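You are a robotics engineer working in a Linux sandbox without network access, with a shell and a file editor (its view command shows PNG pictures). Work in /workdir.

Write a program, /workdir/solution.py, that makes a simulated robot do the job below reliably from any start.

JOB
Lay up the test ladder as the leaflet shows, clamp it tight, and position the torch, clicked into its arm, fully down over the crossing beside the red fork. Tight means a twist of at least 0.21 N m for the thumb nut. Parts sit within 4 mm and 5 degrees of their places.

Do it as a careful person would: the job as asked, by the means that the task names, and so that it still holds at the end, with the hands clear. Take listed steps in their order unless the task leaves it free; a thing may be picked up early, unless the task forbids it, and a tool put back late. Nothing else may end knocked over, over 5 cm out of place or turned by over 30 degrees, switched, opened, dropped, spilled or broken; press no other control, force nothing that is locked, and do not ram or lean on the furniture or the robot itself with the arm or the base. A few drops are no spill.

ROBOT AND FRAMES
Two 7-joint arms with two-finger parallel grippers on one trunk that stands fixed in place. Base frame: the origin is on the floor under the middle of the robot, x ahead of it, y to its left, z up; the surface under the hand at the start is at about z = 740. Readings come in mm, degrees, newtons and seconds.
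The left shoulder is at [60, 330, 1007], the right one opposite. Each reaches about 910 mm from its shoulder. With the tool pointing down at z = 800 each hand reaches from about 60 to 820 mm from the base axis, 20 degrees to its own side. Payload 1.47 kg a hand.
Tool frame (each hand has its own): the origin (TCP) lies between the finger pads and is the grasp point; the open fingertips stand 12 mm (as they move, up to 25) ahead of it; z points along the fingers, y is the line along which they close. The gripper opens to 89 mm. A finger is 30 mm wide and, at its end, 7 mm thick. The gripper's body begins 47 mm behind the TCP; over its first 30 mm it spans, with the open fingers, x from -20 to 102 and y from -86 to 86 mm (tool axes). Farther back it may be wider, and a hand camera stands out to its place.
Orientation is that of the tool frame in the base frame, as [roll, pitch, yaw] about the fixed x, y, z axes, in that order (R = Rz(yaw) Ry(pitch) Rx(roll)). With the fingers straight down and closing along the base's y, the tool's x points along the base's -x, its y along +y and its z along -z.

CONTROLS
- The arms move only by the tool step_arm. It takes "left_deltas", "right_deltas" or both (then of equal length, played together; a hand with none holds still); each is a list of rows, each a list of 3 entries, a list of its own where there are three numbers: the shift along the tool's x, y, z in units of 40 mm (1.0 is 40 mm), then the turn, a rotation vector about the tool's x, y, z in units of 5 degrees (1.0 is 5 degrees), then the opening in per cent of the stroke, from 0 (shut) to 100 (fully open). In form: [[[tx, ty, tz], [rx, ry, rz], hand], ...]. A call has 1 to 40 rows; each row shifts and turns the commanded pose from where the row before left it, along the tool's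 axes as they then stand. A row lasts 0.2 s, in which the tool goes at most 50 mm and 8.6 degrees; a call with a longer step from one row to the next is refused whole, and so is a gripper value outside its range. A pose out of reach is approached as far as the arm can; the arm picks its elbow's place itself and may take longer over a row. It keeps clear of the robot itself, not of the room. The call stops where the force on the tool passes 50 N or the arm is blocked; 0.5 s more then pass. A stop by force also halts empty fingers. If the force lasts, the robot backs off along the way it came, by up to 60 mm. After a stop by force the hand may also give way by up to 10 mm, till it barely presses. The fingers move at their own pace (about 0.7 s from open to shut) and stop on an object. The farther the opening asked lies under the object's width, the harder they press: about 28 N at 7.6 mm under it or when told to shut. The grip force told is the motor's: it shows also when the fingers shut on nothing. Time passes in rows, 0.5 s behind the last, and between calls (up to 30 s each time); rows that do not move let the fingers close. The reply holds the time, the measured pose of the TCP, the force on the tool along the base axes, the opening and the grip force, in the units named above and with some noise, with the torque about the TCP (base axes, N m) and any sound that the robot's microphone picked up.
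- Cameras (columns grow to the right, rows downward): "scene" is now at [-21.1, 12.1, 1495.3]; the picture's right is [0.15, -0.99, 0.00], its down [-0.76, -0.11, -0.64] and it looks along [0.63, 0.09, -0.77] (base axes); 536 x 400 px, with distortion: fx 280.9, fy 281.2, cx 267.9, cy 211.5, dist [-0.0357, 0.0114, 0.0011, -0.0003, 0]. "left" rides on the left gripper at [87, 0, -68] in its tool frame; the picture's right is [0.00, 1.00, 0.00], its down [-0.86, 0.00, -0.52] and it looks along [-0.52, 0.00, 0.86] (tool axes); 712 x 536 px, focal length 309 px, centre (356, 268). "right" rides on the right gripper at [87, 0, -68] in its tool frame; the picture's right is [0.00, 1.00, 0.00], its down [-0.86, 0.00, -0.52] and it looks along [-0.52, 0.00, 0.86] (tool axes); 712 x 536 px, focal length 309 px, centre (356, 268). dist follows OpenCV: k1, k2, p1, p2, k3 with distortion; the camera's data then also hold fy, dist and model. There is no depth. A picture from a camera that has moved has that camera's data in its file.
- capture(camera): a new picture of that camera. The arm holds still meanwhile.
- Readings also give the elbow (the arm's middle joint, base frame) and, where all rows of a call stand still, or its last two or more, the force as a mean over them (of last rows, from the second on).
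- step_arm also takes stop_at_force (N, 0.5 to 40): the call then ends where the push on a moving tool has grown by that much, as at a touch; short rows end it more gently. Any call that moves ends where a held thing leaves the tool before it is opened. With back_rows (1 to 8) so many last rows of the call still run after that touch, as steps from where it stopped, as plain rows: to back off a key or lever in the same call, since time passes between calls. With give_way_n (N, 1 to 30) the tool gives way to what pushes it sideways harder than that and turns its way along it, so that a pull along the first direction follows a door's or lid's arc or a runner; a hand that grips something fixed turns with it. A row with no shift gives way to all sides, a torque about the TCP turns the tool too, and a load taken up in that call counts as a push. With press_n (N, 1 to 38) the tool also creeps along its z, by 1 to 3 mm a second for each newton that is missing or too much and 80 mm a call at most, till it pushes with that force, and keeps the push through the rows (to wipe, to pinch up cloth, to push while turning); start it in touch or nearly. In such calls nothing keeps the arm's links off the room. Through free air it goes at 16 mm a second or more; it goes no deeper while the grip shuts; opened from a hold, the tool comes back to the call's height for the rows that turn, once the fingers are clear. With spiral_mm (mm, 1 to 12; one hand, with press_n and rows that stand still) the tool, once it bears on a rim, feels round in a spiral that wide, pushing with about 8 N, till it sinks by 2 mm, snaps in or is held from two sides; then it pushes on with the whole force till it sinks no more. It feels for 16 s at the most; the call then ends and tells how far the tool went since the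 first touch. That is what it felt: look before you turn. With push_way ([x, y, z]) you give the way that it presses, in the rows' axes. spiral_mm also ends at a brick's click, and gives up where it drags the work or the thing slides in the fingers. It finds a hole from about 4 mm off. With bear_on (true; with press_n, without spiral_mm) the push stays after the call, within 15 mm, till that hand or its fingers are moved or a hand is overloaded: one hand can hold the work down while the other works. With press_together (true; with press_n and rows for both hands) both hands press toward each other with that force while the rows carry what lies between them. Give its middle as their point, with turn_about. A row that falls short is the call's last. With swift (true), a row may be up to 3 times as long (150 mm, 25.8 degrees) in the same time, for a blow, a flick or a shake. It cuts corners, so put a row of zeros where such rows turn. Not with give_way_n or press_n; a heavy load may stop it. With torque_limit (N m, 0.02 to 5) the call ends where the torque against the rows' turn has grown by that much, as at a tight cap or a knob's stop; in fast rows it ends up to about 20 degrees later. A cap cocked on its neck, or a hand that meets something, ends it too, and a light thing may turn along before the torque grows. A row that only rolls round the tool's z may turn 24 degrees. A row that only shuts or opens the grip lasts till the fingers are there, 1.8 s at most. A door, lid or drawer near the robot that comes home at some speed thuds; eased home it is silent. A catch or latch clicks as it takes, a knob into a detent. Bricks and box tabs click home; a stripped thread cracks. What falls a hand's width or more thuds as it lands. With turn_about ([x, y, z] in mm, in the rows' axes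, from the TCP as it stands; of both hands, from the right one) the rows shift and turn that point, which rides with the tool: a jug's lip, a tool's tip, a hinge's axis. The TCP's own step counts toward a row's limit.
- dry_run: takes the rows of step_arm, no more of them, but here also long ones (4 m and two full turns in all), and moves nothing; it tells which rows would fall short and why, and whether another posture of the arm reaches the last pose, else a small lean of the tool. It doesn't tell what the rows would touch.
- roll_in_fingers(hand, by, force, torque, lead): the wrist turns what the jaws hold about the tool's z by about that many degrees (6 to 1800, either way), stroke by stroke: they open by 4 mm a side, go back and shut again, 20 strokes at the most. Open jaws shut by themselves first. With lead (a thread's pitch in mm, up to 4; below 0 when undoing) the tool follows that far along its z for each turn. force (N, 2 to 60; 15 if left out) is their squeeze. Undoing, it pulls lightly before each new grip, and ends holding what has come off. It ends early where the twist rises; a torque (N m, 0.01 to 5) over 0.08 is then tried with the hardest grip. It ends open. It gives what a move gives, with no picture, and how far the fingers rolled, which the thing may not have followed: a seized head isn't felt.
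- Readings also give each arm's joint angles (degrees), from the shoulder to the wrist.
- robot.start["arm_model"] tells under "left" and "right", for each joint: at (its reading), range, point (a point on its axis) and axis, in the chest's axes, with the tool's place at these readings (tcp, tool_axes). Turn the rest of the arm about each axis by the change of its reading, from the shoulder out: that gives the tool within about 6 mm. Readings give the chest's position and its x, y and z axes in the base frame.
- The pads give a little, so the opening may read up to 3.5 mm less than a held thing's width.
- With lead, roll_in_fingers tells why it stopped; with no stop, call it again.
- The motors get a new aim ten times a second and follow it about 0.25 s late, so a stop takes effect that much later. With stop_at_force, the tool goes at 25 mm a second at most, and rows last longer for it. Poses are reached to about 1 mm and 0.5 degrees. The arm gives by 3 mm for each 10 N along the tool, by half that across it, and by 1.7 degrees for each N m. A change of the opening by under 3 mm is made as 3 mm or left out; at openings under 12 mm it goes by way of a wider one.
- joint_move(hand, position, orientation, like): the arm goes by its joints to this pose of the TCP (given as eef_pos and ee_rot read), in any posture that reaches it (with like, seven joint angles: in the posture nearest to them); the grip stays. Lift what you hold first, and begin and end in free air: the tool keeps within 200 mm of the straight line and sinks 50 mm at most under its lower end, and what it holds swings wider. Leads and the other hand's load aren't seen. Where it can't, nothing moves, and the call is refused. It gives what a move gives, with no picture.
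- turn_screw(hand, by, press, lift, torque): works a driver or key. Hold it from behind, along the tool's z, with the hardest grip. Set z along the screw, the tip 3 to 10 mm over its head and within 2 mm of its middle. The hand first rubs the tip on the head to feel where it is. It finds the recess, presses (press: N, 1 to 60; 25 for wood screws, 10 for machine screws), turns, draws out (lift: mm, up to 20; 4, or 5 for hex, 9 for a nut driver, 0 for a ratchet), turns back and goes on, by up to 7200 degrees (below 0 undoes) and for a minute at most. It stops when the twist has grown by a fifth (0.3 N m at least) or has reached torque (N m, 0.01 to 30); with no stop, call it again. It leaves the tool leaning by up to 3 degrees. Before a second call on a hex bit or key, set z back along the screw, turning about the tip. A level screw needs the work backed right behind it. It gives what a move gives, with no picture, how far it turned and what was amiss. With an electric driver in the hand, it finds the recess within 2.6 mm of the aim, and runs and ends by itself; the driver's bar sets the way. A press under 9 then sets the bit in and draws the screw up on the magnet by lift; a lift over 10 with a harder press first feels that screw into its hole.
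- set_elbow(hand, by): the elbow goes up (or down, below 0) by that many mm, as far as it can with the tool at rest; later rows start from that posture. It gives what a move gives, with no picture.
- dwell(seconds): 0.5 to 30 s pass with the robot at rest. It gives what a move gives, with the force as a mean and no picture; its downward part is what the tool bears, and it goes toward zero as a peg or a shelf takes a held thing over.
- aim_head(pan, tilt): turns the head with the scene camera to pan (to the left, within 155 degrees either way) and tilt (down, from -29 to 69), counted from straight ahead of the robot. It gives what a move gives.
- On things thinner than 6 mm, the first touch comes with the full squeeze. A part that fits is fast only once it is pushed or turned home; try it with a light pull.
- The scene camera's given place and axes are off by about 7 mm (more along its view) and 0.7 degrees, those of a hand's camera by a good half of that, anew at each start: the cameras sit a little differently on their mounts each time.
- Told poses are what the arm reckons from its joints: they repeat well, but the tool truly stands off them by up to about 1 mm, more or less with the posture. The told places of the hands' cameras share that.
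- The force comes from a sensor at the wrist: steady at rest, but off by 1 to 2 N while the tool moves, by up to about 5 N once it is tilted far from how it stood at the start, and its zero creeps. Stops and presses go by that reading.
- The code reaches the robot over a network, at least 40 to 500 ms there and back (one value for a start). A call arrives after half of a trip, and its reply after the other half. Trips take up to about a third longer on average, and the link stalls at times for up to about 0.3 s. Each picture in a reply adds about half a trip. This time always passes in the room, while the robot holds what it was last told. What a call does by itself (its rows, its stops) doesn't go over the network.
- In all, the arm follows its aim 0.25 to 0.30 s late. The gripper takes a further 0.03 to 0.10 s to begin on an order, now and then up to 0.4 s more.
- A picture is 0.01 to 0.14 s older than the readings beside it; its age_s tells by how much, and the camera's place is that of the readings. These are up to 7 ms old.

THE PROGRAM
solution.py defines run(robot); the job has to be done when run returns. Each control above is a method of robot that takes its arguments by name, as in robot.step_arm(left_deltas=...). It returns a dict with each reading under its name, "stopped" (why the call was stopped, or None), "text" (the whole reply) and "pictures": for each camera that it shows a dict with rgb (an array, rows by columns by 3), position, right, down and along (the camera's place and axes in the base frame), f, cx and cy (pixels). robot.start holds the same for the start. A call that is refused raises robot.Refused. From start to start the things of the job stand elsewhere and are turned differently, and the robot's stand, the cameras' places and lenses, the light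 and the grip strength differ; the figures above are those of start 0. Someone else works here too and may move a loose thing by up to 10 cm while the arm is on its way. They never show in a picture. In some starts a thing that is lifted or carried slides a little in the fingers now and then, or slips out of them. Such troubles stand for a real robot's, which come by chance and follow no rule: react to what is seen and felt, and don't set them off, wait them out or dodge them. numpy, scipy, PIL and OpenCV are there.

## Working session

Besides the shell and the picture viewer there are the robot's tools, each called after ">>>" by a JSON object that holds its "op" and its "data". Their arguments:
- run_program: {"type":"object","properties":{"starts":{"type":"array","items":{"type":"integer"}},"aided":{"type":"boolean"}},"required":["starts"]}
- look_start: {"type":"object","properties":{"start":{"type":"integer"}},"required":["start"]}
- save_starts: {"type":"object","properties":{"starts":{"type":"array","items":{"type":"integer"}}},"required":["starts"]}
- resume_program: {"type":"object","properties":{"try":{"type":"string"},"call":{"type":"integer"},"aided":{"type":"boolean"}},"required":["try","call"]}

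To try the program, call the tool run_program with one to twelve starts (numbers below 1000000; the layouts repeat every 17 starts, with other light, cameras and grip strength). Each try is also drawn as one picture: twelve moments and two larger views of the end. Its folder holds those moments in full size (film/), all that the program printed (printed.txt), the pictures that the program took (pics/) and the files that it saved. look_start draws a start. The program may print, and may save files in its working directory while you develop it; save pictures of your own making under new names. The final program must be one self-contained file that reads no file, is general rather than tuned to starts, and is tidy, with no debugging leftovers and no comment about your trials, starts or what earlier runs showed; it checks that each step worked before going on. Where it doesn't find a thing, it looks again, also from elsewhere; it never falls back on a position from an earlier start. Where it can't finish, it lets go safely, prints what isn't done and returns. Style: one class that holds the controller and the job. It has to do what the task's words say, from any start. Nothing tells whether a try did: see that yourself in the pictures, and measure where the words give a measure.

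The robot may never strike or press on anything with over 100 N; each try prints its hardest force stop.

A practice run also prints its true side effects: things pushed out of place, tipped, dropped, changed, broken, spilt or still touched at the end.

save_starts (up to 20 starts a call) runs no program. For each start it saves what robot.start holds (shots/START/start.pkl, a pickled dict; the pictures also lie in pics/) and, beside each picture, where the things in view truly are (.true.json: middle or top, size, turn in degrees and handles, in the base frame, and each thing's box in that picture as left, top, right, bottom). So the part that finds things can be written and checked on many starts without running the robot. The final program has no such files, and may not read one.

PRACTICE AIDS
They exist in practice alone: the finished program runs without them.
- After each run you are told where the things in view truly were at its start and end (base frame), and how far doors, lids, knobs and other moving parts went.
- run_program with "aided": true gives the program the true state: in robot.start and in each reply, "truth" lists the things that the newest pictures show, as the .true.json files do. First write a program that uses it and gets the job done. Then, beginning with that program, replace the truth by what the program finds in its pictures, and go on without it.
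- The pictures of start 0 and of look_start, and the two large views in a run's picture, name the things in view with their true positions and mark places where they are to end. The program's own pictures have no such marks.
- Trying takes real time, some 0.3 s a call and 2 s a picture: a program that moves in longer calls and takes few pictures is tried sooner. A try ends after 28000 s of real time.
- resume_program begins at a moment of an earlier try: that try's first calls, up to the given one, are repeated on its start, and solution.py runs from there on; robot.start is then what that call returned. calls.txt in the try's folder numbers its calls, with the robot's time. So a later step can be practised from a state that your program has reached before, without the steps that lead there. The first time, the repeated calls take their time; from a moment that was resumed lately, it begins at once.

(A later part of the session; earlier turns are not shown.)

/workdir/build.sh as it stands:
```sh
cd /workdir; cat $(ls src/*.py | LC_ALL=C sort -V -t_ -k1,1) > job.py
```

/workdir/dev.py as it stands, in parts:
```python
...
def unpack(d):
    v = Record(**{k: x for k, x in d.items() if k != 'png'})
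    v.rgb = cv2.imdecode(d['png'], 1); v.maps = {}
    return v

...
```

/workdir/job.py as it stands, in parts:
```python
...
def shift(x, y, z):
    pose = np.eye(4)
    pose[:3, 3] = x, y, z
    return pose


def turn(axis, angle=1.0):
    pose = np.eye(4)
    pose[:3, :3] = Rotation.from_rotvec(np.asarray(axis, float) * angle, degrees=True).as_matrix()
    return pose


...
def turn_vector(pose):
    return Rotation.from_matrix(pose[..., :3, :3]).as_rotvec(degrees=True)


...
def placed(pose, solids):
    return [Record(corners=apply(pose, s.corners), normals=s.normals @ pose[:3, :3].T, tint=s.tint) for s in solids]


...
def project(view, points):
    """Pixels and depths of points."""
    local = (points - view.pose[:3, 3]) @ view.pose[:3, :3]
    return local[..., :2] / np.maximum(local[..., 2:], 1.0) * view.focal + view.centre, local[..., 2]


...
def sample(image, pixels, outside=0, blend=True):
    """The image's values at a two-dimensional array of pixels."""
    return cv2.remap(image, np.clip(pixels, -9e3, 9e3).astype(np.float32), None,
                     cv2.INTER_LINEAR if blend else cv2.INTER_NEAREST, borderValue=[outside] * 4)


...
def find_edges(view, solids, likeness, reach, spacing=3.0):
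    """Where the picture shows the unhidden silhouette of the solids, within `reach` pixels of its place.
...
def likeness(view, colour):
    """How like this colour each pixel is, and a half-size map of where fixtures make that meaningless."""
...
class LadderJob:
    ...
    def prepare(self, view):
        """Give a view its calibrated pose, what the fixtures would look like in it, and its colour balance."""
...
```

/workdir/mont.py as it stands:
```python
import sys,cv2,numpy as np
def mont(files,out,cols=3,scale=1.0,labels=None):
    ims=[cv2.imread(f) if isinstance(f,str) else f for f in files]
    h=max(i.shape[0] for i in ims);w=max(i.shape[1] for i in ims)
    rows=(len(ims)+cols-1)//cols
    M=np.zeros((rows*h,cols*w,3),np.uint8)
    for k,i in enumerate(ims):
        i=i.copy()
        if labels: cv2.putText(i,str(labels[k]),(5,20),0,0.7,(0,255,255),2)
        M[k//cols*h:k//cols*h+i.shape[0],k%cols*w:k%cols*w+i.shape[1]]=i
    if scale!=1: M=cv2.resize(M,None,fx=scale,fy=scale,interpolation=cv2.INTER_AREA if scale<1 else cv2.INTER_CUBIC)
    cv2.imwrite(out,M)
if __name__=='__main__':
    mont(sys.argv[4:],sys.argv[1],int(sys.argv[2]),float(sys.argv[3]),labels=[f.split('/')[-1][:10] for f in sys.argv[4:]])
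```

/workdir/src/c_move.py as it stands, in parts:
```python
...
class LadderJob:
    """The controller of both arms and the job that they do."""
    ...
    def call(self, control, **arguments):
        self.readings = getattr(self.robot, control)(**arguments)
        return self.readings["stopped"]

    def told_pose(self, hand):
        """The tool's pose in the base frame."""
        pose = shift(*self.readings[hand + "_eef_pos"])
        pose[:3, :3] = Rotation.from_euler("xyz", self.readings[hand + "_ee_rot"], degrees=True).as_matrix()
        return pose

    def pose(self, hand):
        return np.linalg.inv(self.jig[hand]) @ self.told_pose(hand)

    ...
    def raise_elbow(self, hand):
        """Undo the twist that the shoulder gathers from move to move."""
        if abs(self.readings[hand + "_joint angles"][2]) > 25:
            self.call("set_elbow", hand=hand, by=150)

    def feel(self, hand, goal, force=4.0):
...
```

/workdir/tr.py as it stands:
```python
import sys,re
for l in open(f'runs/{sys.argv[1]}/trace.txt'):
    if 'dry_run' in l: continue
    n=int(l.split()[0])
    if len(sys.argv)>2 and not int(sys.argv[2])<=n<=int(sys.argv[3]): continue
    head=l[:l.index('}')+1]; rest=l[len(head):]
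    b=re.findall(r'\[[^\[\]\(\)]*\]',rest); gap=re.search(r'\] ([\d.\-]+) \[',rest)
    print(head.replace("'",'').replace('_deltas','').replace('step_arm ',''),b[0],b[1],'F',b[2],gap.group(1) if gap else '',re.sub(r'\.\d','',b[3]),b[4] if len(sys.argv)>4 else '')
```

```bash
cd /workdir; python3 tr.py 021_start5 0 200 e | cut -d' ' -f1-4,8-10,16- | head -60
```

```text
1 t=1.7 set_elbow {hand: [470.9, 251.3, 1008.9] -0.3, 0.2] 88.8 [54, -14, -39, 121, -9, 70, -160] [65.8, 378.0, 1301.1]
2 t=3.0 set_elbow {hand: [423.3, -186.9, 1018.1] 0.2, -0.1] 88.8 [50, -18, -25, 125, -8, 71, -151] [45.1, -382.0, 1300.0]
3 t=11.2 {left: 24} [179.8, 0.0, -32.2] [7, -20, -46, 115, -15, 80, -66] [-5.0, 376.0, 1293.9]
4 t=12.6 set_elbow {hand: [335.1, 632.9, 1060.9] -0.2, 0.1] 88.8 [-2, -18, -39, 115, -11, 79, -69] [7.1, 361.0, 1298.1]
6 t=15.5 {right: 10} [180.0, 0.0, -180.0] [61, 25, -12, 92, 6, 63, -132] [151.8, -183.0, 1249.1]
9 t=19.6 {right: 14} [-169.3, -14.7, 98.8] [59, 29, -18, 90, 30, 64, -70] [170.1, -174.9, 1236.0]
12 t=23.0 {right: 11} [179.9, 0.1, 39.9] [76, 22, -36, 104, 15, 58, -5] [124.9, -192.1, 1262.0]
13 t=24.3 set_elbow {hand: [451.6, 52.9, 900.7] 0.0, -0.2] 88.8 [62, 19, -19, 104, 7, 57, -0] [142.9, -210.9, 1267.1]
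16 t=26.8 {right: 6} [173.8, -17.1, 21.1] [82, 12, -21, 116, -16, 43, 53] [92.8, -222.0, 1283.0]
19 t=30.9 {right: 14} [180.0, -0.2, -60.0] [81, 12, -24, 113, 6, 55, 113] [99.0, -222.0, 1281.9]
21 t=38.4 {right: 19} [-180.0, -0.2, 57.3] [51, -32, -57, 114, -26, 84, -56] [14.0, -461.0, 1270.0]
22 t=39.8 set_elbow {hand: [437.8, -487.3, 1061.7] 0.2, -0.2] 88.8 [28, -19, -43, 115, -13, 79, -67] [21.0, -392.2, 1296.1]
24 t=44.9 {left: 21} [-173.8, 16.9, -159.3] [38, -21, -9, 147, -19, 39, -117] [20.2, 372.1, 1299.0]
27 t=49.8 {left: 18} [170.9, -15.4, -58.9] [28, -17, -14, 147, 18, 46, -57] [31.1, 361.0, 1302.1]
30 t=52.9 {left: 9} [173.7, 16.6, -21.0] [31, 19, -9, 105, 10, 71, -2] [190.0, 259.0, 1265.0]
33 t=55.9 {left: 8} [179.9, -0.1, 20.0] [39, -17, -1, 142, -0, 55, 58] [29.9, 357.0, 1301.9]
36 t=60.0 {left: 14} [179.8, 0.2, 100.2] [23, -10, 2, 142, 0, 48, 125] [56.0, 330.0, 1304.8]
39 t=65.4 {left: 8} [179.5, 0.0, 60.1] [42, -24, 10, 150, 5, 53, 109] [-2.0, 373.9, 1295.1]
42 t=68.9 {left: 11} [-180.0, -0.3, 0.0] [50, -15, 3, 147, 0, 47, 52] [39.1, 351.2, 1302.7]
45 t=73.0 {left: 14} [179.6, 0.1, 80.1] [10, -19, -30, 143, -11, 53, 68] [12.0, 365.9, 1299.0]
46 t=74.1 set_elbow {hand: [399.9, 460.0, 910.9] -0.2, 0.1] 88.8 [10, -19, -30, 143, -11, 53, 68] [12.0, 365.9, 1299.0]
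49 t=77.5 {left: 11} [-179.9, 0.4, 140.1] [-2, -7, -32, 140, -5, 46, 109] [61.9, 358.0, 1303.0]
50 t=78.5 set_elbow {hand: [386.0, 552.7, 876.6] -0.3, 0.2] 88.8 [-2, -8, -32, 140, -5, 46, 109] [61.9, 358.0, 1303.0]
53 t=81.8 {left: 10} [179.8, 0.1, 120.2] [10, 27, -20, 91, 10, 63, 107] [238.2, 316.9, 1245.1]
56 t=83.8 {left: 4} [179.8, 0.2, 120.2] [3, 23, -23, 103, 11, 55, 96] [220.9, 340.0, 1257.1]
59 t=87.3 {left: 11} [179.6, 0.1, 80.1] [25, 22, -7, 97, 3, 60, 97] [206.1, 266.9, 1259.1]
62 t=89.5 {left: 5} [179.7, 0.0, 100.1] [20, 21, -13, 104, 5, 54, 105] [209.1, 285.9, 1261.0]
64 t=95.0 {left: 22} [-179.8, -0.7, -32.1] [-7, -17, -34, 116, -9, 77, -71] [10.1, 354.1, 1298.9]
65 t=96.0 set_elbow {hand: [334.9, 633.3, 1058.2] -0.1, -0.1] 88.8 [-7, -17, -34, 116, -9, 77, -71] [10.1, 353.9, 1300.1]
67 t=100.4 {right: 17} [179.9, 0.3, 99.8] [43, 32, -28, 85, 15, 66, -88] [219.0, -215.0, 1230.9]
68 t=101.6 set_elbow {hand: [626.3, -109.7, 913.2] 0.1, -0.2] 88.8 [29, 29, -10, 86, 5, 64, -81] [229.2, -245.0, 1237.1]
71 t=108.3 {right: 26} [179.9, -0.2, -39.9] [46, 41, -30, 77, 21, 66, 53] [238.9, -183.8, 1195.0]
72 t=109.5 set_elbow {hand: [640.5, -62.0, 878.6] 0.1, -0.1] 88.8 [39, 39, -21, 77, 14, 65, 56] [245.1, -200.0, 1201.0]
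75 t=113.0 {right: 11} [-179.7, -0.1, -79.8] [39, 21, -32, 103, 13, 58, 81] [193.0, -257.0, 1263.1]
76 t=114.5 set_elbow {hand: [601.4, -224.4, 902.5] -0.3, 0.0] 88.8 [12, 18, -1, 103, 0, 57, 90] [199.9, -300.0, 1268.3]
79 t=120.2 {right: 22} [179.8, -0.1, 39.9] [-0, 16, 10, 107, -3, 56, -28] [193.0, -322.0, 1273.0]
82 t=124.2 {right: 14} [179.8, 0.2, 120.2] [-3, -24, 6, 149, 3, 54, -119] [-11.1, -320.0, 1296.0]
85 t=127.8 {right: 11} [179.8, -0.1, 60.1] [-12, -16, 15, 147, 5, 48, -61] [31.0, -310.0, 1303.0]
```

```bash
cd /workdir; python3 - <<'EOF'
s=open('src/c_move.py').read()
s=s.replace('''[2]) > 25:
            self.call("set_elbow", hand=hand, by=150)
''','''[2]) > 30:
            self.call("set_elbow", hand=hand, by=150)
            self.aims[hand] = self.told_pose(hand)
''')
open('src/c_move.py','w').write(s)
EOF
sh build.sh
```

```text
(no output)
```

>>> {"op": "run_program", "data": {"starts": [6,7,9,10,11,12,13,14,15,16], "aided": true}}

```text
start 6: the program ran to its end; ended at 125 s after 84 calls; force stops 0; side effects: none; picture: runs/022_start6/film.png
truly, at the start (base frame, mm): locating pin middle [719.0, 369.0, 763.0], turned -41.0 degrees; locating pin middle [655.0, 10.0, 758.0], turned -22.0 degrees; locating pin middle [648.0, 335.0, 763.0], turned 81.0 degrees; locating pin middle [500.0, 426.0, 747.0], turned 2.0 degrees; long curved bar middle [540.0, 565.0, 759.0], turned 0.0 degrees; short curved bar middle [540.0, 508.0, 759.0], turned 0.0 degrees; ladder rung middle [373.0, -135.0, 752.0], turned 4.0 degrees; ladder rung middle [406.0, -216.0, 756.0], turned -1.0 degrees; ladder rung middle [460.0, -219.0, 756.0], turned 4.0 degrees; ladder rung middle [498.0, -129.0, 751.0], turned 1.0 degrees; ladder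 rung middle [531.0, -243.0, 756.0], turned -3.0 degrees; ladder rung middle [580.0, -247.0, 756.0], turned -1.0 degrees; ladder rung middle [723.0, -210.0, 744.0], turned -5.0 degrees; clamp strap middle [540.0, 446.0, 757.0], turned 0.0 degrees; thumb nut middle [542.0, 45.0, 768.0], turned 73.0 degrees; thumb nut middle [426.0, 191.0, 768.0], turned 166.0 degrees
truly, at the end (base frame, mm): locating pin middle [719.0, 369.0, 763.0], turned -41.0 degrees; locating pin middle [655.0, 10.0, 758.0], turned -22.0 degrees; locating pin middle [648.0, 335.0, 763.0], turned 81.0 degrees; locating pin middle [500.0, 426.0, 747.0], turned 2.0 degrees; long curved bar middle [540.0, 565.0, 759.0], turned 0.0 degrees; short curved bar middle [540.0, 508.0, 759.0], turned 0.0 degrees; ladder rung middle [373.0, -135.0, 752.0], turned 4.0 degrees; ladder rung middle [406.0, -216.0, 756.0], turned -1.0 degrees; ladder rung middle [460.0, -219.0, 756.0], turned 4.0 degrees; ladder rung middle [498.0, -129.0, 751.0], turned 1.0 degrees; ladder rung middle [531.0, -243.0, 756.0], turned -3.0 degrees; ladder rung middle [580.0, -247.0, 756.0], turned -1.0 degrees; ladder rung middle [723.0, -210.0, 744.0], turned -5.0 degrees; clamp strap middle [540.0, 446.0, 757.0], turned 0.0 degrees; thumb nut middle [542.0, 45.0, 768.0], turned 73.0 degrees; thumb nut middle [426.0, 191.0, 768.0], turned 166.0 degrees

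start 7: the program ran to its end; ended at 116 s after 81 calls; force stops 0; side effects: none; picture: runs/022_start7/film.png
truly, at the start (base frame, mm): locating pin middle [555.0, 308.0, 758.0], turned -122.0 degrees; locating pin middle [664.0, 8.0, 763.0], turned 178.0 degrees; locating pin middle [595.0, -157.0, 763.0], turned 175.0 degrees; locating pin middle [275.0, 123.0, 763.0], turned -82.0 degrees; long curved bar middle [430.0, 532.0, 759.0], turned -175.0 degrees; short curved bar middle [440.0, 458.0, 759.0], turned 0.0 degrees; ladder rung middle [279.0, -259.0, 756.0], turned -8.0 degrees; ladder rung middle [325.0, -290.0, 756.0], turned -4.0 degrees; ladder rung middle [366.0, -264.0, 756.0], turned -5.0 degrees; ladder rung middle [398.0, -264.0, 756.0], turned -1.0 degrees; ladder rung middle [436.0, -288.0, 756.0], turned 4.0 degrees; ladder rung middle [476.0, -297.0, 756.0], turned 5.0 degrees; ladder rung middle [561.0, -276.0, 744.0], turned -10.0 degrees; clamp strap middle [440.0, 396.0, 757.0], turned 0.0 degrees; thumb nut middle [395.0, 7.0, 768.0], turned 46.0 degrees; thumb nut middle [375.0, 79.0, 768.0], turned -143.0 degrees
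truly, at the end (base frame, mm): locating pin middle [555.0, 308.0, 758.0], turned -122.0 degrees; locating pin middle [664.0, 8.0, 763.0], turned 178.0 degrees; locating pin middle [275.0, 123.0, 763.0], turned -82.0 degrees; long curved bar middle [430.0, 532.0, 759.0], turned -175.0 degrees; short curved bar middle [440.0, 458.0, 759.0], turned 0.0 degrees; ladder rung middle [279.0, -259.0, 756.0], turned -8.0 degrees; ladder rung middle [325.0, -290.0, 756.0], turned -4.0 degrees; ladder rung middle [366.0, -264.0, 756.0], turned -5.0 degrees; ladder rung middle [398.0, -264.0, 756.0], turned -1.0 degrees; ladder rung middle [436.0, -288.0, 756.0], turned 4.0 degrees; ladder rung middle [476.0, -297.0, 756.0], turned 5.0 degrees; ladder rung middle [561.0, -276.0, 744.0], turned -10.0 degrees; clamp strap middle [440.0, 396.0, 757.0], turned 0.0 degrees; thumb nut middle [395.0, 7.0, 768.0], turned 46.0 degrees; thumb nut middle [375.0, 79.0, 768.0], turned -143.0 degrees; tacking torch middle [585.0, -20.0, 837.0], turned -90.0 degrees

start 9: the program ran to its end; ended at 81 s after 59 calls; force stops 0; side effects: none; picture: runs/022_start9/film.png
truly, at the start (base frame, mm): locating pin middle [652.0, 584.0, 763.0], turned -77.0 degrees; locating pin middle [555.0, 687.0, 763.0], turned -100.0 degrees; locating pin middle [547.0, 529.0, 763.0], turned 4.0 degrees; locating pin middle [591.0, 284.0, 763.0], turned -126.0 degrees; long curved bar middle [446.0, 1023.0, 747.0], turned 155.0 degrees; short curved bar middle [407.0, 874.0, 757.0], turned -2.0 degrees; ladder rung middle [262.0, 130.0, 753.0], turned -9.0 degrees; ladder rung middle [319.0, 216.0, 752.0], turned -8.0 degrees; ladder rung middle [363.0, 138.0, 756.0],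 turned 2.0 degrees; ladder rung middle [406.0, 115.0, 756.0], turned 0.0 degrees; ladder rung middle [434.0, 110.0, 756.0], turned -1.0 degrees; ladder rung middle [477.0, 109.0, 756.0], turned 2.0 degrees; ladder rung middle [632.0, 176.0, 744.0], turned 30.0 degrees; clamp strap middle [440.0, 797.0, 757.0], turned 0.0 degrees; thumb nut middle [452.0, 377.0, 768.0], turned 45.0 degrees; thumb nut middle [469.0, 586.0, 768.0], turned 98.0 degrees
truly, at the end (base frame, mm): long curved bar middle [446.0, 1023.0, 747.0], turned 155.0 degrees; short curved bar middle [407.0, 874.0, 757.0], turned -2.0 degrees; ladder rung middle [262.0, 130.0, 753.0], turned -9.0 degrees; ladder rung middle [319.0, 216.0, 752.0], turned -8.0 degrees; ladder rung middle [363.0, 138.0, 756.0], turned 2.0 degrees; ladder rung middle [406.0, 115.0, 756.0], turned 0.0 degrees; ladder rung middle [434.0, 110.0, 756.0], turned -1.0 degrees; ladder rung middle [477.0, 109.0, 756.0], turned 2.0 degrees; clamp strap middle [440.0, 797.0, 757.0], turned 0.0 degrees; thumb nut middle [452.0, 377.0, 768.0], turned 45.0 degrees; jig arm middle [514.0, 232.0, 892.0], slid to 0.0 (shut 0.0, open 100.0); short spacer bar middle [430.0, -531.0, 757.0], turned 0.0 degrees; short spacer bar middle [430.0, -576.0, 757.0], turned 0.0 degrees; rusty stirrup middle [535.0, -705.0, 756.0], turned 0.0 degrees; rusty stirrup middle [355.0, -705.0, 756.0], turned 0.0 degrees; leaflet middle [769.0, -630.0, 873.0], turned -90.0 degrees
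truly, parts that move: jig arm slides from 0 (shut) to 100 (open) mm: 0 at the start, 0 to 0 on the way, 0 at the end

start 10: the program ran to its end; ended at 120 s after 82 calls; force stops 0; side effects: none; picture: runs/022_start10/film.png
truly, at the start (base frame, mm): locating pin middle [599.0, 156.0, 763.0], turned 153.0 degrees; locating pin middle [343.0, 105.0, 763.0], turned -24.0 degrees; locating pin middle [698.0, 284.0, 763.0], turned -173.0 degrees; locating pin middle [746.0, -76.0, 763.0], turned 25.0 degrees; long curved bar middle [490.0, 515.0, 759.0], turned 0.0 degrees; short curved bar middle [490.0, 458.0, 759.0], turned 0.0 degrees; ladder rung middle [326.0, -256.0, 756.0], turned -2.0 degrees; ladder rung middle [372.0, -258.0, 756.0], turned -7.0 degrees; ladder rung middle [408.0, -284.0, 756.0], turned 0.0 degrees; ladder rung middle [444.0, -292.0, 756.0], turned -5.0 degrees; ladder rung middle [489.0, -282.0, 756.0], turned 6.0 degrees; ladder rung middle [619.0, -257.0, 744.0], turned -2.0 degrees; ladder rung middle [538.0, -287.0, 756.0], turned -11.0 degrees; clamp strap middle [490.0, 396.0, 757.0], turned 0.0 degrees; thumb nut middle [474.0, 50.0, 768.0], turned -155.0 degrees; thumb nut middle [464.0, 216.0, 768.0], turned 151.0 degrees
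truly, at the end (base frame, mm): locating pin middle [599.0, 156.0, 763.0], turned 153.0 degrees; locating pin middle [343.0, 105.0, 763.0], turned -24.0 degrees; locating pin middle [698.0, 284.0, 763.0], turned -173.0 degrees; locating pin middle [746.0, -76.0, 763.0], turned 25.0 degrees; long curved bar middle [490.0, 515.0, 759.0], turned 0.0 degrees; short curved bar middle [490.0, 458.0, 759.0], turned 0.0 degrees; ladder rung middle [326.0, -256.0, 756.0], turned -2.0 degrees; ladder rung middle [372.0, -258.0, 756.0], turned -7.0 degrees; ladder rung middle [408.0, -284.0, 756.0], turned 0.0 degrees; ladder rung middle [444.0, -292.0, 756.0], turned -5.0 degrees; ladder rung middle [489.0, -282.0, 756.0], turned 6.0 degrees; ladder rung middle [619.0, -257.0, 744.0], turned -2.0 degrees; ladder rung middle [538.0, -287.0, 756.0], turned -11.0 degrees; clamp strap middle [490.0, 396.0, 757.0], turned 0.0 degrees; thumb nut middle [474.0, 50.0, 768.0], turned -155.0 degrees; thumb nut middle [464.0, 216.0, 768.0], turned 151.0 degrees

start 11: the program ran to its end; ended at 107 s after 81 calls; force stops 0; side effects: none; picture: runs/022_start11/film.png
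truly, at the start (base frame, mm): locating pin middle [524.0, 373.0, 747.0], turned -5.0 degrees; locating pin middle [695.0, 140.0, 763.0], turned -23.0 degrees; locating pin middle [777.0, 203.0, 763.0], turned 107.0 degrees; locating pin middle [702.0, 324.0, 763.0], turned -120.0 degrees; long curved bar middle [651.0, 596.0, 747.0], turned -174.0 degrees; short curved bar middle [590.0, 458.0, 759.0], turned 0.0 degrees; ladder rung middle [420.0, -281.0, 756.0], turned 2.0 degrees; ladder rung middle [459.0, -286.0, 756.0], turned -2.0 degrees; ladder rung middle [497.0, -258.0, 756.0], turned 6.0 degrees; ladder rung middle [549.0, -258.0, 756.0], turned -6.0 degrees; ladder rung middle [593.0, -282.0, 756.0], turned 1.0 degrees; ladder rung middle [702.0, -291.0, 744.0], turned -10.0 degrees; ladder rung middle [656.0, -298.0, 756.0], turned 0.0 degrees; clamp strap middle [590.0, 398.0, 757.0], turned 0.0 degrees; thumb nut middle [567.0, 61.0, 768.0], turned 166.0 degrees; thumb nut middle [712.0, -86.0, 753.0], turned 74.0 degrees
truly, at the end (base frame, mm): locating pin middle [524.0, 373.0, 747.0], turned -5.0 degrees; locating pin middle [695.0, 140.0, 763.0], turned -23.0 degrees; locating pin middle [777.0, 203.0, 763.0], turned 107.0 degrees; locating pin middle [702.0, 324.0, 763.0], turned -120.0 degrees; long curved bar middle [651.0, 596.0, 747.0], turned -174.0 degrees; short curved bar middle [590.0, 458.0, 759.0], turned 0.0 degrees; ladder rung middle [420.0, -281.0, 756.0], turned 2.0 degrees; ladder rung middle [459.0, -286.0, 756.0], turned -2.0 degrees; ladder rung middle [497.0, -258.0, 756.0], turned 6.0 degrees; ladder rung middle [549.0, -258.0, 756.0], turned -6.0 degrees; ladder rung middle [593.0, -282.0, 756.0], turned 1.0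 degrees; ladder rung middle [702.0, -291.0, 744.0], turned -10.0 degrees; ladder rung middle [656.0, -298.0, 756.0], turned 0.0 degrees; clamp strap middle [590.0, 398.0, 757.0], turned 0.0 degrees; thumb nut middle [567.0, 61.0, 768.0], turned 166.0 degrees; thumb nut middle [712.0, -86.0, 753.0], turned 74.0 degrees
truly, parts that move: jig mast turns from 0 (shut) to 110 (open) degrees: 0 at the start, 0 to 0 on the way, 0 at the end; jig carriage slides from 0 (shut) to 40 (open) mm: -0 at the start, -0 to -0 on the way, -0 at the end; jig arm slides from 0 (shut) to 100 (open) mm: 0 at the start, 0 to 0 on the way, 0 at the end

start 12: the program ran to its end; ended at 140 s after 81 calls; force stops 0; side effects: none; picture: runs/022_start12/film.png
truly, at the start (base frame, mm): locating pin middle [654.0, 48.0, 763.0], turned 145.0 degrees; locating pin middle [715.0, 193.0, 763.0], turned -136.0 degrees; locating pin middle [714.0, 38.0, 763.0], turned 81.0 degrees; locating pin middle [653.0, 181.0, 763.0], turned 94.0 degrees; long curved bar middle [623.0, 474.0, 754.0], turned 175.0 degrees; short curved bar middle [540.0, 358.0, 759.0], turned 0.0 degrees; ladder rung middle [381.0, -369.0, 756.0], turned 5.0 degrees; ladder rung middle [425.0, -377.0, 756.0], turned -4.0 degrees; ladder rung middle [458.0, -378.0, 756.0], turned 0.0 degrees; ladder rung middle [498.0, -379.0, 756.0], turned -1.0 degrees; ladder rung middle [538.0, -394.0, 756.0], turned -4.0 degrees; ladder rung middle [567.0, -394.0, 756.0], turned 1.0 degrees; ladder rung middle [658.0, -387.0, 744.0], turned 161.0 degrees; clamp strap middle [540.0, 297.0, 757.0], turned 0.0 degrees; thumb nut middle [559.0, 44.0, 768.0], turned 94.0 degrees; thumb nut middle [378.0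, -7.0, 748.0], turned -32.0 degrees
truly, at the end (base frame, mm): locating pin middle [654.0, 48.0, 763.0], turned 145.0 degrees; locating pin middle [715.0, 193.0, 763.0], turned -136.0 degrees; locating pin middle [714.0, 38.0, 763.0], turned 81.0 degrees; locating pin middle [653.0, 181.0, 763.0], turned 94.0 degrees; long curved bar middle [623.0, 474.0, 754.0], turned 175.0 degrees; short curved bar middle [540.0, 358.0, 759.0], turned 0.0 degrees; ladder rung middle [381.0, -369.0, 756.0], turned 5.0 degrees; ladder rung middle [425.0, -377.0, 756.0], turned -4.0 degrees; ladder rung middle [458.0, -378.0, 756.0], turned 0.0 degrees; ladder rung middle [498.0, -379.0, 756.0], turned -1.0 degrees; ladder rung middle [538.0, -394.0, 756.0], turned -4.0 degrees; ladder rung middle [567.0, -394.0, 756.0], turned 1.0 degrees; ladder rung middle [658.0, -387.0, 744.0], turned 161.0 degrees; clamp strap middle [540.0, 297.0, 757.0], turned 0.0 degrees; thumb nut middle [559.0, 44.0, 768.0], turned 94.0 degrees; thumb nut middle [378.0, -7.0, 748.0], turned -32.0 degrees

start 13: the program ran to its end; ended at 134 s after 83 calls; force stops 0; side effects: none; picture: runs/022_start13/film.png
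truly, at the start (base frame, mm): locating pin middle [632.0, 346.0, 763.0], turned 85.0 degrees; locating pin middle [640.0, -27.0, 763.0], turned 133.0 degrees; locating pin middle [656.0, -115.0, 763.0], turned 113.0 degrees; locating pin middle [285.0, 180.0, 763.0], turned -80.0 degrees; long curved bar middle [440.0, 515.0, 759.0], turned 0.0 degrees; short curved bar middle [441.0, 616.0, 747.0], turned 165.0 degrees; ladder rung middle [269.0, -209.0, 753.0], turned -8.0 degrees; ladder rung middle [325.0, -301.0, 756.0], turned -3.0 degrees; ladder rung middle [369.0, -287.0, 756.0], turned 2.0 degrees; ladder rung middle [396.0, -278.0, 756.0], turned 0.0 degrees; ladder rung middle [420.0, -252.0, 756.0], turned 1.0 degrees; ladder rung middle [556.0, -302.0, 744.0], turned 3.0 degrees; ladder rung middle [599.0, -235.0, 744.0], turned -4.0 degrees; clamp strap middle [440.0, 396.0, 757.0], turned 0.0 degrees; thumb nut middle [572.0, -95.0, 748.0], turned -106.0 degrees; thumb nut middle [673.0, -70.0, 748.0], turned 15.0 degrees
truly, at the end (base frame, mm): locating pin middle [632.0, 346.0, 763.0], turned 85.0 degrees; locating pin middle [640.0, -27.0, 763.0], turned 133.0 degrees; locating pin middle [656.0, -115.0, 763.0], turned 113.0 degrees; locating pin middle [285.0, 180.0, 763.0], turned -80.0 degrees; long curved bar middle [440.0, 515.0, 759.0], turned 0.0 degrees; short curved bar middle [441.0, 616.0, 747.0], turned 165.0 degrees; ladder rung middle [269.0, -209.0, 753.0], turned -8.0 degrees; ladder rung middle [325.0, -301.0, 756.0], turned -3.0 degrees; ladder rung middle [369.0, -287.0, 756.0], turned 2.0 degrees; ladder rung middle [396.0, -278.0, 756.0], turned 0.0 degrees; ladder rung middle [420.0, -252.0, 756.0], turned 1.0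 degrees; ladder rung middle [556.0, -302.0, 744.0], turned 3.0 degrees; ladder rung middle [599.0, -235.0, 744.0], turned -4.0 degrees; clamp strap middle [440.0, 396.0, 757.0], turned 0.0 degrees; thumb nut middle [572.0, -95.0, 748.0], turned -106.0 degrees; thumb nut middle [673.0, -70.0, 748.0], turned 15.0 degrees

start 14: the program ran to its end; ended at 131 s after 85 calls; force stops 0; side effects: none; picture: runs/022_start14/film.png
truly, at the start (base frame, mm): locating pin middle [655.0, 246.0, 758.0], turned 22.0 degrees; locating pin middle [381.0, 321.0, 763.0], turned 70.0 degrees; locating pin middle [739.0, 274.0, 763.0], turned -167.0 degrees; locating pin middle [750.0, 53.0, 763.0], turned 138.0 degrees; long curved bar middle [617.0, 618.0, 756.0], turned 178.0 degrees; short curved bar middle [490.0, 555.0, 759.0], turned -180.0 degrees; ladder rung middle [372.0, -183.0, 756.0], turned -13.0 degrees; ladder rung middle [428.0, -108.0, 753.0], turned 0.0 degrees; ladder rung middle [459.0, -93.0, 752.0], turned -1.0 degrees; ladder rung middle [499.0, -177.0, 756.0], turned -5.0 degrees; ladder rung middle [535.0, -173.0, 756.0], turned 0.0 degrees; ladder rung middle [572.0, -178.0, 756.0], turned 0.0 degrees; ladder rung middle [741.0, -89.0, 744.0], turned -3.0 degrees; clamp strap middle [540.0, 497.0, 757.0], turned 0.0 degrees; thumb nut middle [577.0, 190.0, 768.0], turned -157.0 degrees; thumb nut middle [619.0, 478.0, 748.0], turned -76.0 degrees
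truly, at the end (base frame, mm): locating pin middle [655.0, 246.0, 758.0], turned 22.0 degrees; locating pin middle [381.0, 321.0, 763.0], turned 70.0 degrees; locating pin middle [739.0, 274.0, 763.0], turned -167.0 degrees; locating pin middle [750.0, 53.0, 763.0], turned 138.0 degrees; long curved bar middle [617.0, 618.0, 756.0], turned 178.0 degrees; short curved bar middle [490.0, 555.0, 759.0], turned -180.0 degrees; ladder rung middle [372.0, -183.0, 756.0], turned -13.0 degrees; ladder rung middle [428.0, -108.0, 753.0], turned 0.0 degrees; ladder rung middle [459.0, -93.0, 752.0], turned -1.0 degrees; ladder rung middle [499.0, -177.0, 756.0], turned -5.0 degrees; ladder rung middle [535.0, -173.0, 756.0], turned 0.0 degrees; ladder rung middle [572.0, -178.0, 756.0], turned 0.0 degrees; clamp strap middle [540.0, 497.0, 757.0], turned 0.0 degrees; thumb nut middle [577.0, 190.0, 768.0], turned -157.0 degrees; thumb nut middle [619.0, 478.0, 748.0], turned -76.0 degrees; tacking torch middle [685.0, 80.0, 837.0], turned -90.0 degrees
truly, parts that move: jig mast turns from 0 (shut) to 110 (open) degrees: 0 at the start, 0 to 0 on the way, 0 at the end; jig arm slides from 0 (shut) to 100 (open) mm: 0 at the start, 0 to 0 on the way, 0 at the end

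start 15: the program ran to its end; ended at 108 s after 81 calls; force stops 0; side effects: none; picture: runs/022_start15/film.png
truly, at the start (base frame, mm): locating pin middle [567.0, 297.0, 763.0], turned 76.0 degrees; locating pin middle [694.0, 16.0, 763.0], turned 46.0 degrees; locating pin middle [704.0, 286.0, 763.0], turned -176.0 degrees; locating pin middle [419.0, 112.0, 763.0], turned 107.0 degrees; long curved bar middle [590.0, 465.0, 759.0], turned 0.0 degrees; short curved bar middle [540.0, 546.0, 747.0], turned -171.0 degrees; ladder rung middle [425.0, -354.0, 756.0], turned 5.0 degrees; ladder rung middle [460.0, -352.0, 756.0], turned 1.0 degrees; ladder rung middle [510.0, -257.0, 753.0], turned -1.0 degrees; ladder rung middle [545.0, -334.0, 756.0], turned 4.0 degrees; ladder rung middle [590.0, -323.0, 756.0], turned 6.0 degrees; ladder rung middle [754.0, -253.0, 744.0], turned -19.0 degrees; ladder rung middle [661.0, -331.0, 756.0], turned -3.0 degrees; clamp strap middle [591.0, 369.0, 757.0], turned 0.0 degrees; thumb nut middle [640.0, 105.0, 768.0], turned -106.0 degrees; thumb nut middle [591.0, -44.0, 768.0], turned -96.0 degrees
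truly, at the end (base frame, mm): locating pin middle [567.0, 297.0, 763.0], turned 76.0 degrees; locating pin middle [704.0, 286.0, 763.0], turned -176.0 degrees; locating pin middle [419.0, 112.0, 763.0], turned 107.0 degrees; long curved bar middle [590.0, 465.0, 759.0], turned 0.0 degrees; short curved bar middle [540.0, 546.0, 747.0], turned -171.0 degrees; ladder rung middle [425.0, -354.0, 756.0], turned 5.0 degrees; ladder rung middle [460.0, -352.0, 756.0], turned 1.0 degrees; ladder rung middle [510.0, -257.0, 753.0], turned -1.0 degrees; ladder rung middle [545.0, -334.0, 756.0], turned 4.0 degrees; ladder rung middle [590.0, -323.0, 756.0], turned 6.0 degrees; ladder rung middle [754.0, -253.0, 744.0], turned -19.0 degrees; ladder rung middle [661.0, -331.0, 756.0], turned -3.0 degrees; clamp strap middle [591.0, 369.0, 757.0], turned 0.0 degrees; thumb nut middle [640.0, 105.0, 768.0], turned -106.0 degrees; thumb nut middle [591.0, -44.0, 768.0], turned -96.0 degrees; tacking torch middle [734.0, 47.0, 774.0], turned -90.0 degrees

start 16: the program ran to its end; ended at 105 s after 79 calls; force stops 0; side effects: none; picture: runs/022_start16/film.png
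truly, at the start (base frame, mm): locating pin middle [648.0, 215.0, 763.0], turned -42.0 degrees; locating pin middle [668.0, 438.0, 763.0], turned 1.0 degrees; locating pin middle [655.0, 318.0, 763.0], turned 60.0 degrees; locating pin middle [298.0, 322.0, 763.0], turned 136.0 degrees; long curved bar middle [451.0, 788.0, 753.0], turned -160.0 degrees; short curved bar middle [440.0, 658.0, 759.0], turned 0.0 degrees; ladder rung middle [245.0, -105.0, 744.0], turned -180.0 degrees; ladder rung middle [322.0, -73.0, 756.0], turned -4.0 degrees; ladder rung middle [359.0, -4.0, 753.0], turned -1.0 degrees; ladder rung middle [408.0, -100.0, 756.0], turned -1.0 degrees; ladder rung middle [439.0, -12.0, 754.0], turned 3.0 degrees; ladder rung middle [472.0, -85.0, 756.0], turned -7.0 degrees; ladder rung middle [582.0, -7.0, 744.0], turned 2.0 degrees; clamp strap middle [440.0, 596.0, 757.0], turned 0.0 degrees; thumb nut middle [465.0, 317.0, 768.0], turned -114.0 degrees; thumb nut middle [458.0, -18.0, 754.0], turned 132.0 degrees
truly, at the end (base frame, mm): locating pin middle [648.0, 215.0, 763.0], turned -42.0 degrees; locating pin middle [298.0, 322.0, 763.0], turned 136.0 degrees; long curved bar middle [451.0, 788.0, 753.0], turned -160.0 degrees; short curved bar middle [440.0, 658.0, 759.0], turned 0.0 degrees; ladder rung middle [245.0, -105.0, 744.0], turned -180.0 degrees; ladder rung middle [322.0, -73.0, 756.0], turned -4.0 degrees; ladder rung middle [359.0, -4.0, 753.0], turned -1.0 degrees; ladder rung middle [408.0, -100.0, 756.0], turned -1.0 degrees; ladder rung middle [439.0, -12.0, 754.0], turned 3.0 degrees; ladder rung middle [472.0, -85.0, 756.0], turned -7.0 degrees; ladder rung middle [582.0, -7.0, 744.0], turned 2.0 degrees;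 clamp strap middle [440.0, 596.0, 757.0], turned 0.0 degrees; thumb nut middle [465.0, 317.0, 768.0], turned -114.0 degrees; tacking torch middle [585.0, 180.0, 837.0], turned -90.0 degrees; jig carriage middle [505.0, 47.0, 897.0], slid to -0.0 (shut 0.0, open 40.0); jig arm middle [514.0, 32.0, 892.0], slid to 0.0 (shut 0.0, open 100.0)
truly, parts that move: jig mast turns from 0 (shut) to 110 (open) degrees: 0 at the start, 0 to 0 on the way, 0 at the end; jig carriage slides from 0 (shut) to 40 (open) mm: -0 at the start, -0 to -0 on the way, -0 at the end; jig arm slides from 0 (shut) to 100 (open) mm: 0 at the start, 0 to 0 on the way, 0 at the end
```

```bash
cd /workdir; cat > data.py <<'EOF'
import glob,pickle,json
from dev import *
np.set_printoptions(suppress=True,linewidth=200,precision=1)
OS={0:(594,80),1:(394,-220),2:(544,130),3:(494,581),4:(494,130),5:(444,130),6:(544,180),7:(444,130),8:(494,30),9:(444,531),10:(494,130),11:(594,131),12:(544,31),13:(444,130),14:(544,231),15:(594,80),16:(444,330)}
def origin(s): return np.array([*OS[s%17],0])+[0.1,0,0]
def load(s,run=None,prep=True):
    f=f'runs/{run}/views.pkl' if run else sorted(g for g in glob.glob(f'runs/02[012]_start{s}/views.pkl'))[-1]
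    d=pickle.load(open(f,'rb'))
    J=LadderJob(Record(start=d['start'])); J.jig,J.mounts,J.hands=d['jig'],d['mounts'],d['hands']
    V=[unpack(v) for v in d['views']]
    if prep:
        for v in V: J.prepare(v)
    T=[]
    for v in V:
        L=v.truth['things'] if isinstance(v.truth,dict) else (v.truth or [])
        for t in L:
            t=dict(t); t['c']=np.array(t['centre'])-origin(s)
            if abs(t['c'][1])<700 and not any(u['name']==t['name'] and np.linalg.norm(u['c']-t['c'])<3 for u in T): T.append(t)
    return J,V,T
def plan(V,xs,ys,z,cell=1.0,mode='median'):
    X_,Y_=np.arange(xs[1],xs[0],-cell),np.arange(ys[1],ys[0],-cell)
    P=np.dstack([*np.meshgrid(X_,Y_,indexing='ij'),np.full((len(X_),len(Y_)),z)])
    best=np.full(P.shape[:2],1e9);out=np.zeros((*P.shape[:2],3),np.uint8)
    for v in V:
        px,d=project(v,P); ok=(sample(v.depth,px/2-.25,0,False)>d-45)&(d>50)
        cost=np.where(ok,np.linalg.norm(P[...,:2]-v.pose[:2,3],axis=-1),1e9)
        m=cost<best; best[m]=cost[m]; out[m]=sample(v.rgb,px)[m]
    out=np.ascontiguousarray(out[...,::-1])
    for x in range(int(np.ceil(xs[0]/50))*50,int(xs[1]),50):
        r=int(round((xs[1]-x)/cell)); out[r,::4]=255; cv2.putText(out,str(x),(0,r),0,0.4,(0,255,255))
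    for y in range(int(np.ceil(ys[0]/50))*50,int(ys[1]),50):
        c=int(round((ys[1]-y)/cell)); out[::4,min(c,out.shape[1]-1)]=255; cv2.putText(out,str(y),(c,10),0,0.4,(0,255,255))
    return out
EOF
python3 - <<'EOF'
from data import *
from mont import mont
ims=[]
for s in (10,13):
    J,V,T=load(s); ims.append(plan(V,(-260,330),(-740,740),752,0.95))
for t in T:
    if t['name'] not in ('locating pin','ladder rung','thumb nut'): print({k:v for k,v in t.items() if k not in('box','centre')})
mont(ims,'v/m.png',1)
EOF
```

```text
{'name': 'long curved bar', 'size': [346.0, 44.0, 14.0], 'yaw': 0.0, 'tilt': 0, 'foot_top_z': [752.0, 766.0], 'c': array([ -4.1, 385. , 759. ])}
{'name': 'short curved bar', 'size': [285.0, 38.0, 14.0], 'yaw': 165.0, 'tilt': 0, 'foot_top_z': [740.0, 754.0], 'c': array([ -3.1, 486. , 747. ])}
{'name': 'clamp strap', 'size': [349.0, 53.0, 10.0], 'yaw': 0.0, 'tilt': 0, 'foot_top_z': [752.0, 762.0], 'c': array([ -4.1, 266. , 757. ])}
{'name': 'tacking torch', 'size': [33.0, 33.0, 151.0], 'yaw': 40.0, 'tilt': 92, 'foot_top_z': [734.0, 779.0], 'c': array([209.9,  14. , 756. ])}
```

View /workdir/v/m.png

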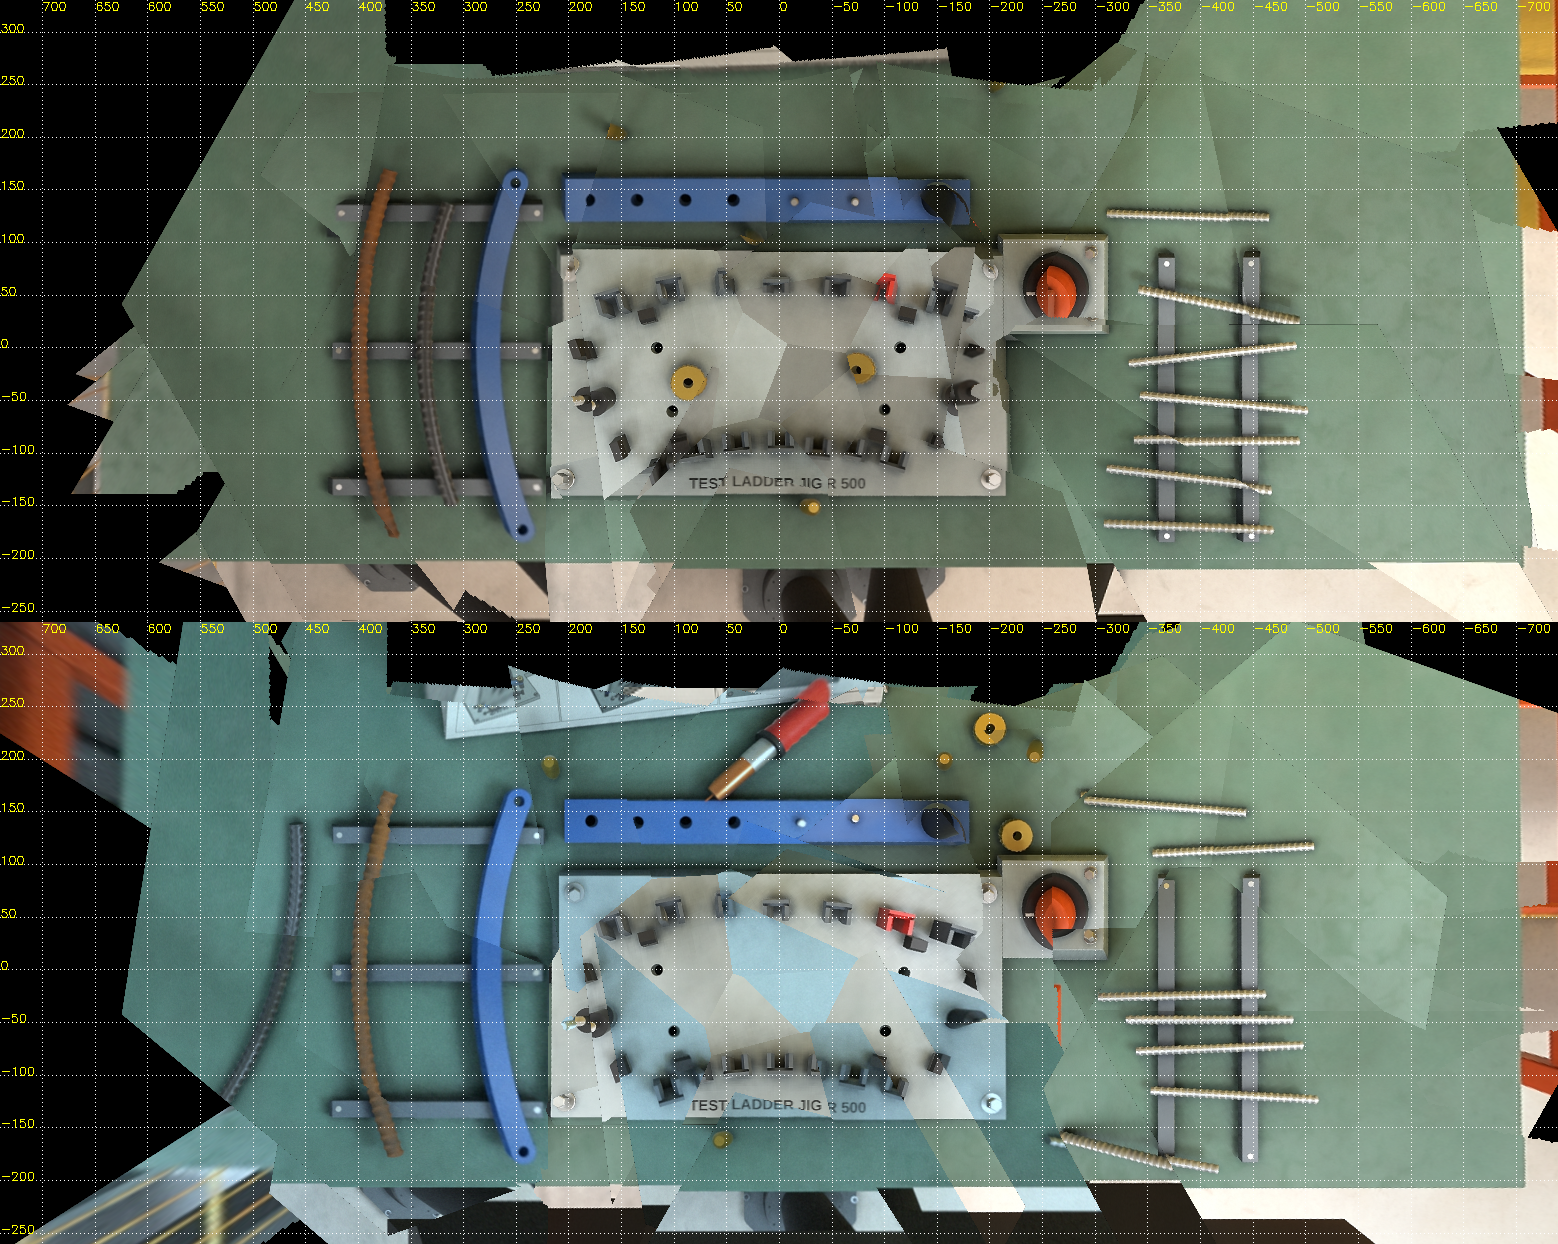

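```bash
cd /workdir; cat > t5.py <<'EOF'
from data import *
from scipy.sparse import lil_matrix
# joint fit: geometry shared, per (start,hand) jig pose + mount
sets=[]
for s in (0,1,2,4,8,10,12,14):
    J,V,T=load(s,prep=False)
    for h in J.hands:
        own=[v for v in V if v.hand==h]
        own=[v for v in own if np.linalg.norm(v.pose[:2,3]-[-29,0])<330][:9]
        E=[]
        for v in own:
            J.prepare(v)
            for k,(sol,col,sp,w) in enumerate([([PLATE_SOLID],'plate',9,.5),([RAIL_SOLID],'rail',9,.5)]+[(placed(hh,[rod(5.5,(-.1,0))]),'hole',3,1) for hh in HOLES]):
                e=find_edges(v,sol,likeness(v,col),4,sp); m=e.strength>.5
                if m.sum(): E.append((v.told,v.focal,v.centre,k,e.points[m],e.pixels[m],e.normals[m],w))
        sets.append((s,h,J.jig[h]@shift(0,0,760),J.mounts[h],E))
def pts(k,P,g):
    P=P.copy()
    if k==0:
        for ax,val,i in ((0,-139,0),(0,91,1),(1,-210,2),(1,210,3)): P[abs(P[:,ax]-val)<.01,ax]+=g[i]
        P[P[:,2]<740.01,2]+=g[9]
    elif k==1:
        for ax,val,i in ((0,120,4),(0,160,5),(1,-178,6),(1,202,7),(2,756,8)): P[abs(P[:,ax]-val)<.01,ax]+=g[i]
        P[P[:,2]<740.01,2]+=g[10]
    else:
        c=HOLES[k-2][:3,3]; P=c+(P-c)*(1+g[11]/5.5)
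    return P
def res1(S,p,g):
    s,h,jig,m,E=S; A=np.linalg.inv(jig@shift(*p[:3])@turn(p[3:6])@shift(0,0,-760)); M=m@shift(*p[6:9])@turn(p[9:]); R=[]
    for told,f,c,k,P,px,n,w in E:
        v=Record(pose=A@told@M,focal=f,centre=c); R.append(w*dot(project(v,pts(k,P,g))[0]-px,n))
    return np.concatenate(R)
N=len(sets); n=[len(res1(S,np.zeros(12),np.zeros(12))) for S in sets]
sp=lil_matrix((sum(n),12+12*N)); a=0
for i,k in enumerate(n): sp[a:a+k,:12]=1; sp[a:a+k,12+12*i:24+12*i]=1; a+=k
f=lambda x: np.concatenate([res1(S,x[12+12*i:24+12*i],x[:12]) for i,S in enumerate(sets)])
x=np.zeros(12+12*N); print('rms0',np.std(f(x)))
from scipy.optimize._numdiff import approx_derivative,group_columns
gr=group_columns(sp)
for it in range(4):
    r=f(x); Jm=approx_derivative(f,x,method='2-point',abs_step=1e-3,sparsity=(sp,gr)); w=1/(1+(r/.5)**2)
    H=(Jm.T@Jm.multiply(w[:,None])).toarray()+1e-3*np.eye(len(x)); x-=np.linalg.solve(H,Jm.T@(w*r))
print('rms',np.std(f(x)),'g',x[:12].round(2))
np.set_printoptions(precision=2)
for i,(s,h,jig,m,E) in enumerate(sets):
    p=x[12+12*i:24+12*i]; A=jig@shift(*p[:3])@turn(p[3:6]); print(s,h,A[:3,3]-origin(s)-[0,0,760],turn_vector(A),(m@shift(*p[6:9]))[:3,3])
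EOF
time python3 t5.py
```

```text
rms0 0.48950589408440565
rms 0.22004710204758976 g [-0.3 -0.1 -0.1 -0.   0.6  1.  -1.5  3.3  1.5  0.8  0.8 -0.1]
0 left [0.15 0.5  8.95] [ 0.05 -0.08 -0.01] [-0.14  5.96 -6.64]
0 right [0.68 0.78 0.42] [ 0.04 -0.14 -0.01] [ 1.28 -4.74 -3.64]
1 right [-0.28 -0.    0.25] [-0.09 -0.14  0.01] [-0.62 -0.42  4.09]
1 left [0.84 0.39 1.56] [-0.03 -0.15  0.18] [ 0.49 -2.42 -4.17]
2 left [  1.36   0.72 -28.36] [-0.12 -0.34  0.25] [ -0.55 -13.28  26.92]
2 right [0.5  0.26 0.11] [ 0.08 -0.23 -0.04] [-1.4  -2.89 -4.85]
4 left [-0.37 -0.25  1.06] [ 0.07 -0.07 -0.06] [ 2.35  1.45 -0.66]
4 right [-0.22  0.01  0.58] [ 0.07 -0.14 -0.02] [-4.77 -0.32  3.13]
8 left [ 0.51 -0.02 -0.08] [-0.06 -0.13  0.  ] [1.41 2.68 5.44]
8 right [ 1.96 -1.82  2.24] [-0.02 -0.13 -0.15] [ 2.72 -0.06  0.62]
10 left [ 0.35 -0.28 -0.05] [ 0.09 -0.14  0.04] [-0.95 -2.24 -3.25]
10 right [ 0.68 -1.76  1.19] [ 0.02 -0.08 -0.02] [ 3.19 -6.13 -0.37]
12 left [ 0.12 -0.81  0.28] [-0.04 -0.04  0.05] [-0.48 -3.66  3.24]
12 right [-0.71 -2.03  0.96] [-0.1  -0.06  0.02] [ 0.87  4.23 -0.45]
14 left [ -0.22  -1.86 -12.63] [-0.1  -0.14 -0.01] [ -4.37 -11.19  15.59]
14 right [ 0.13 -1.52  0.89] [-0.07 -0.14  0.04] [ 3.08  2.44 -2.24]
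real	0m20.426s
user	0m32.899s
sys	0m0.678s
```

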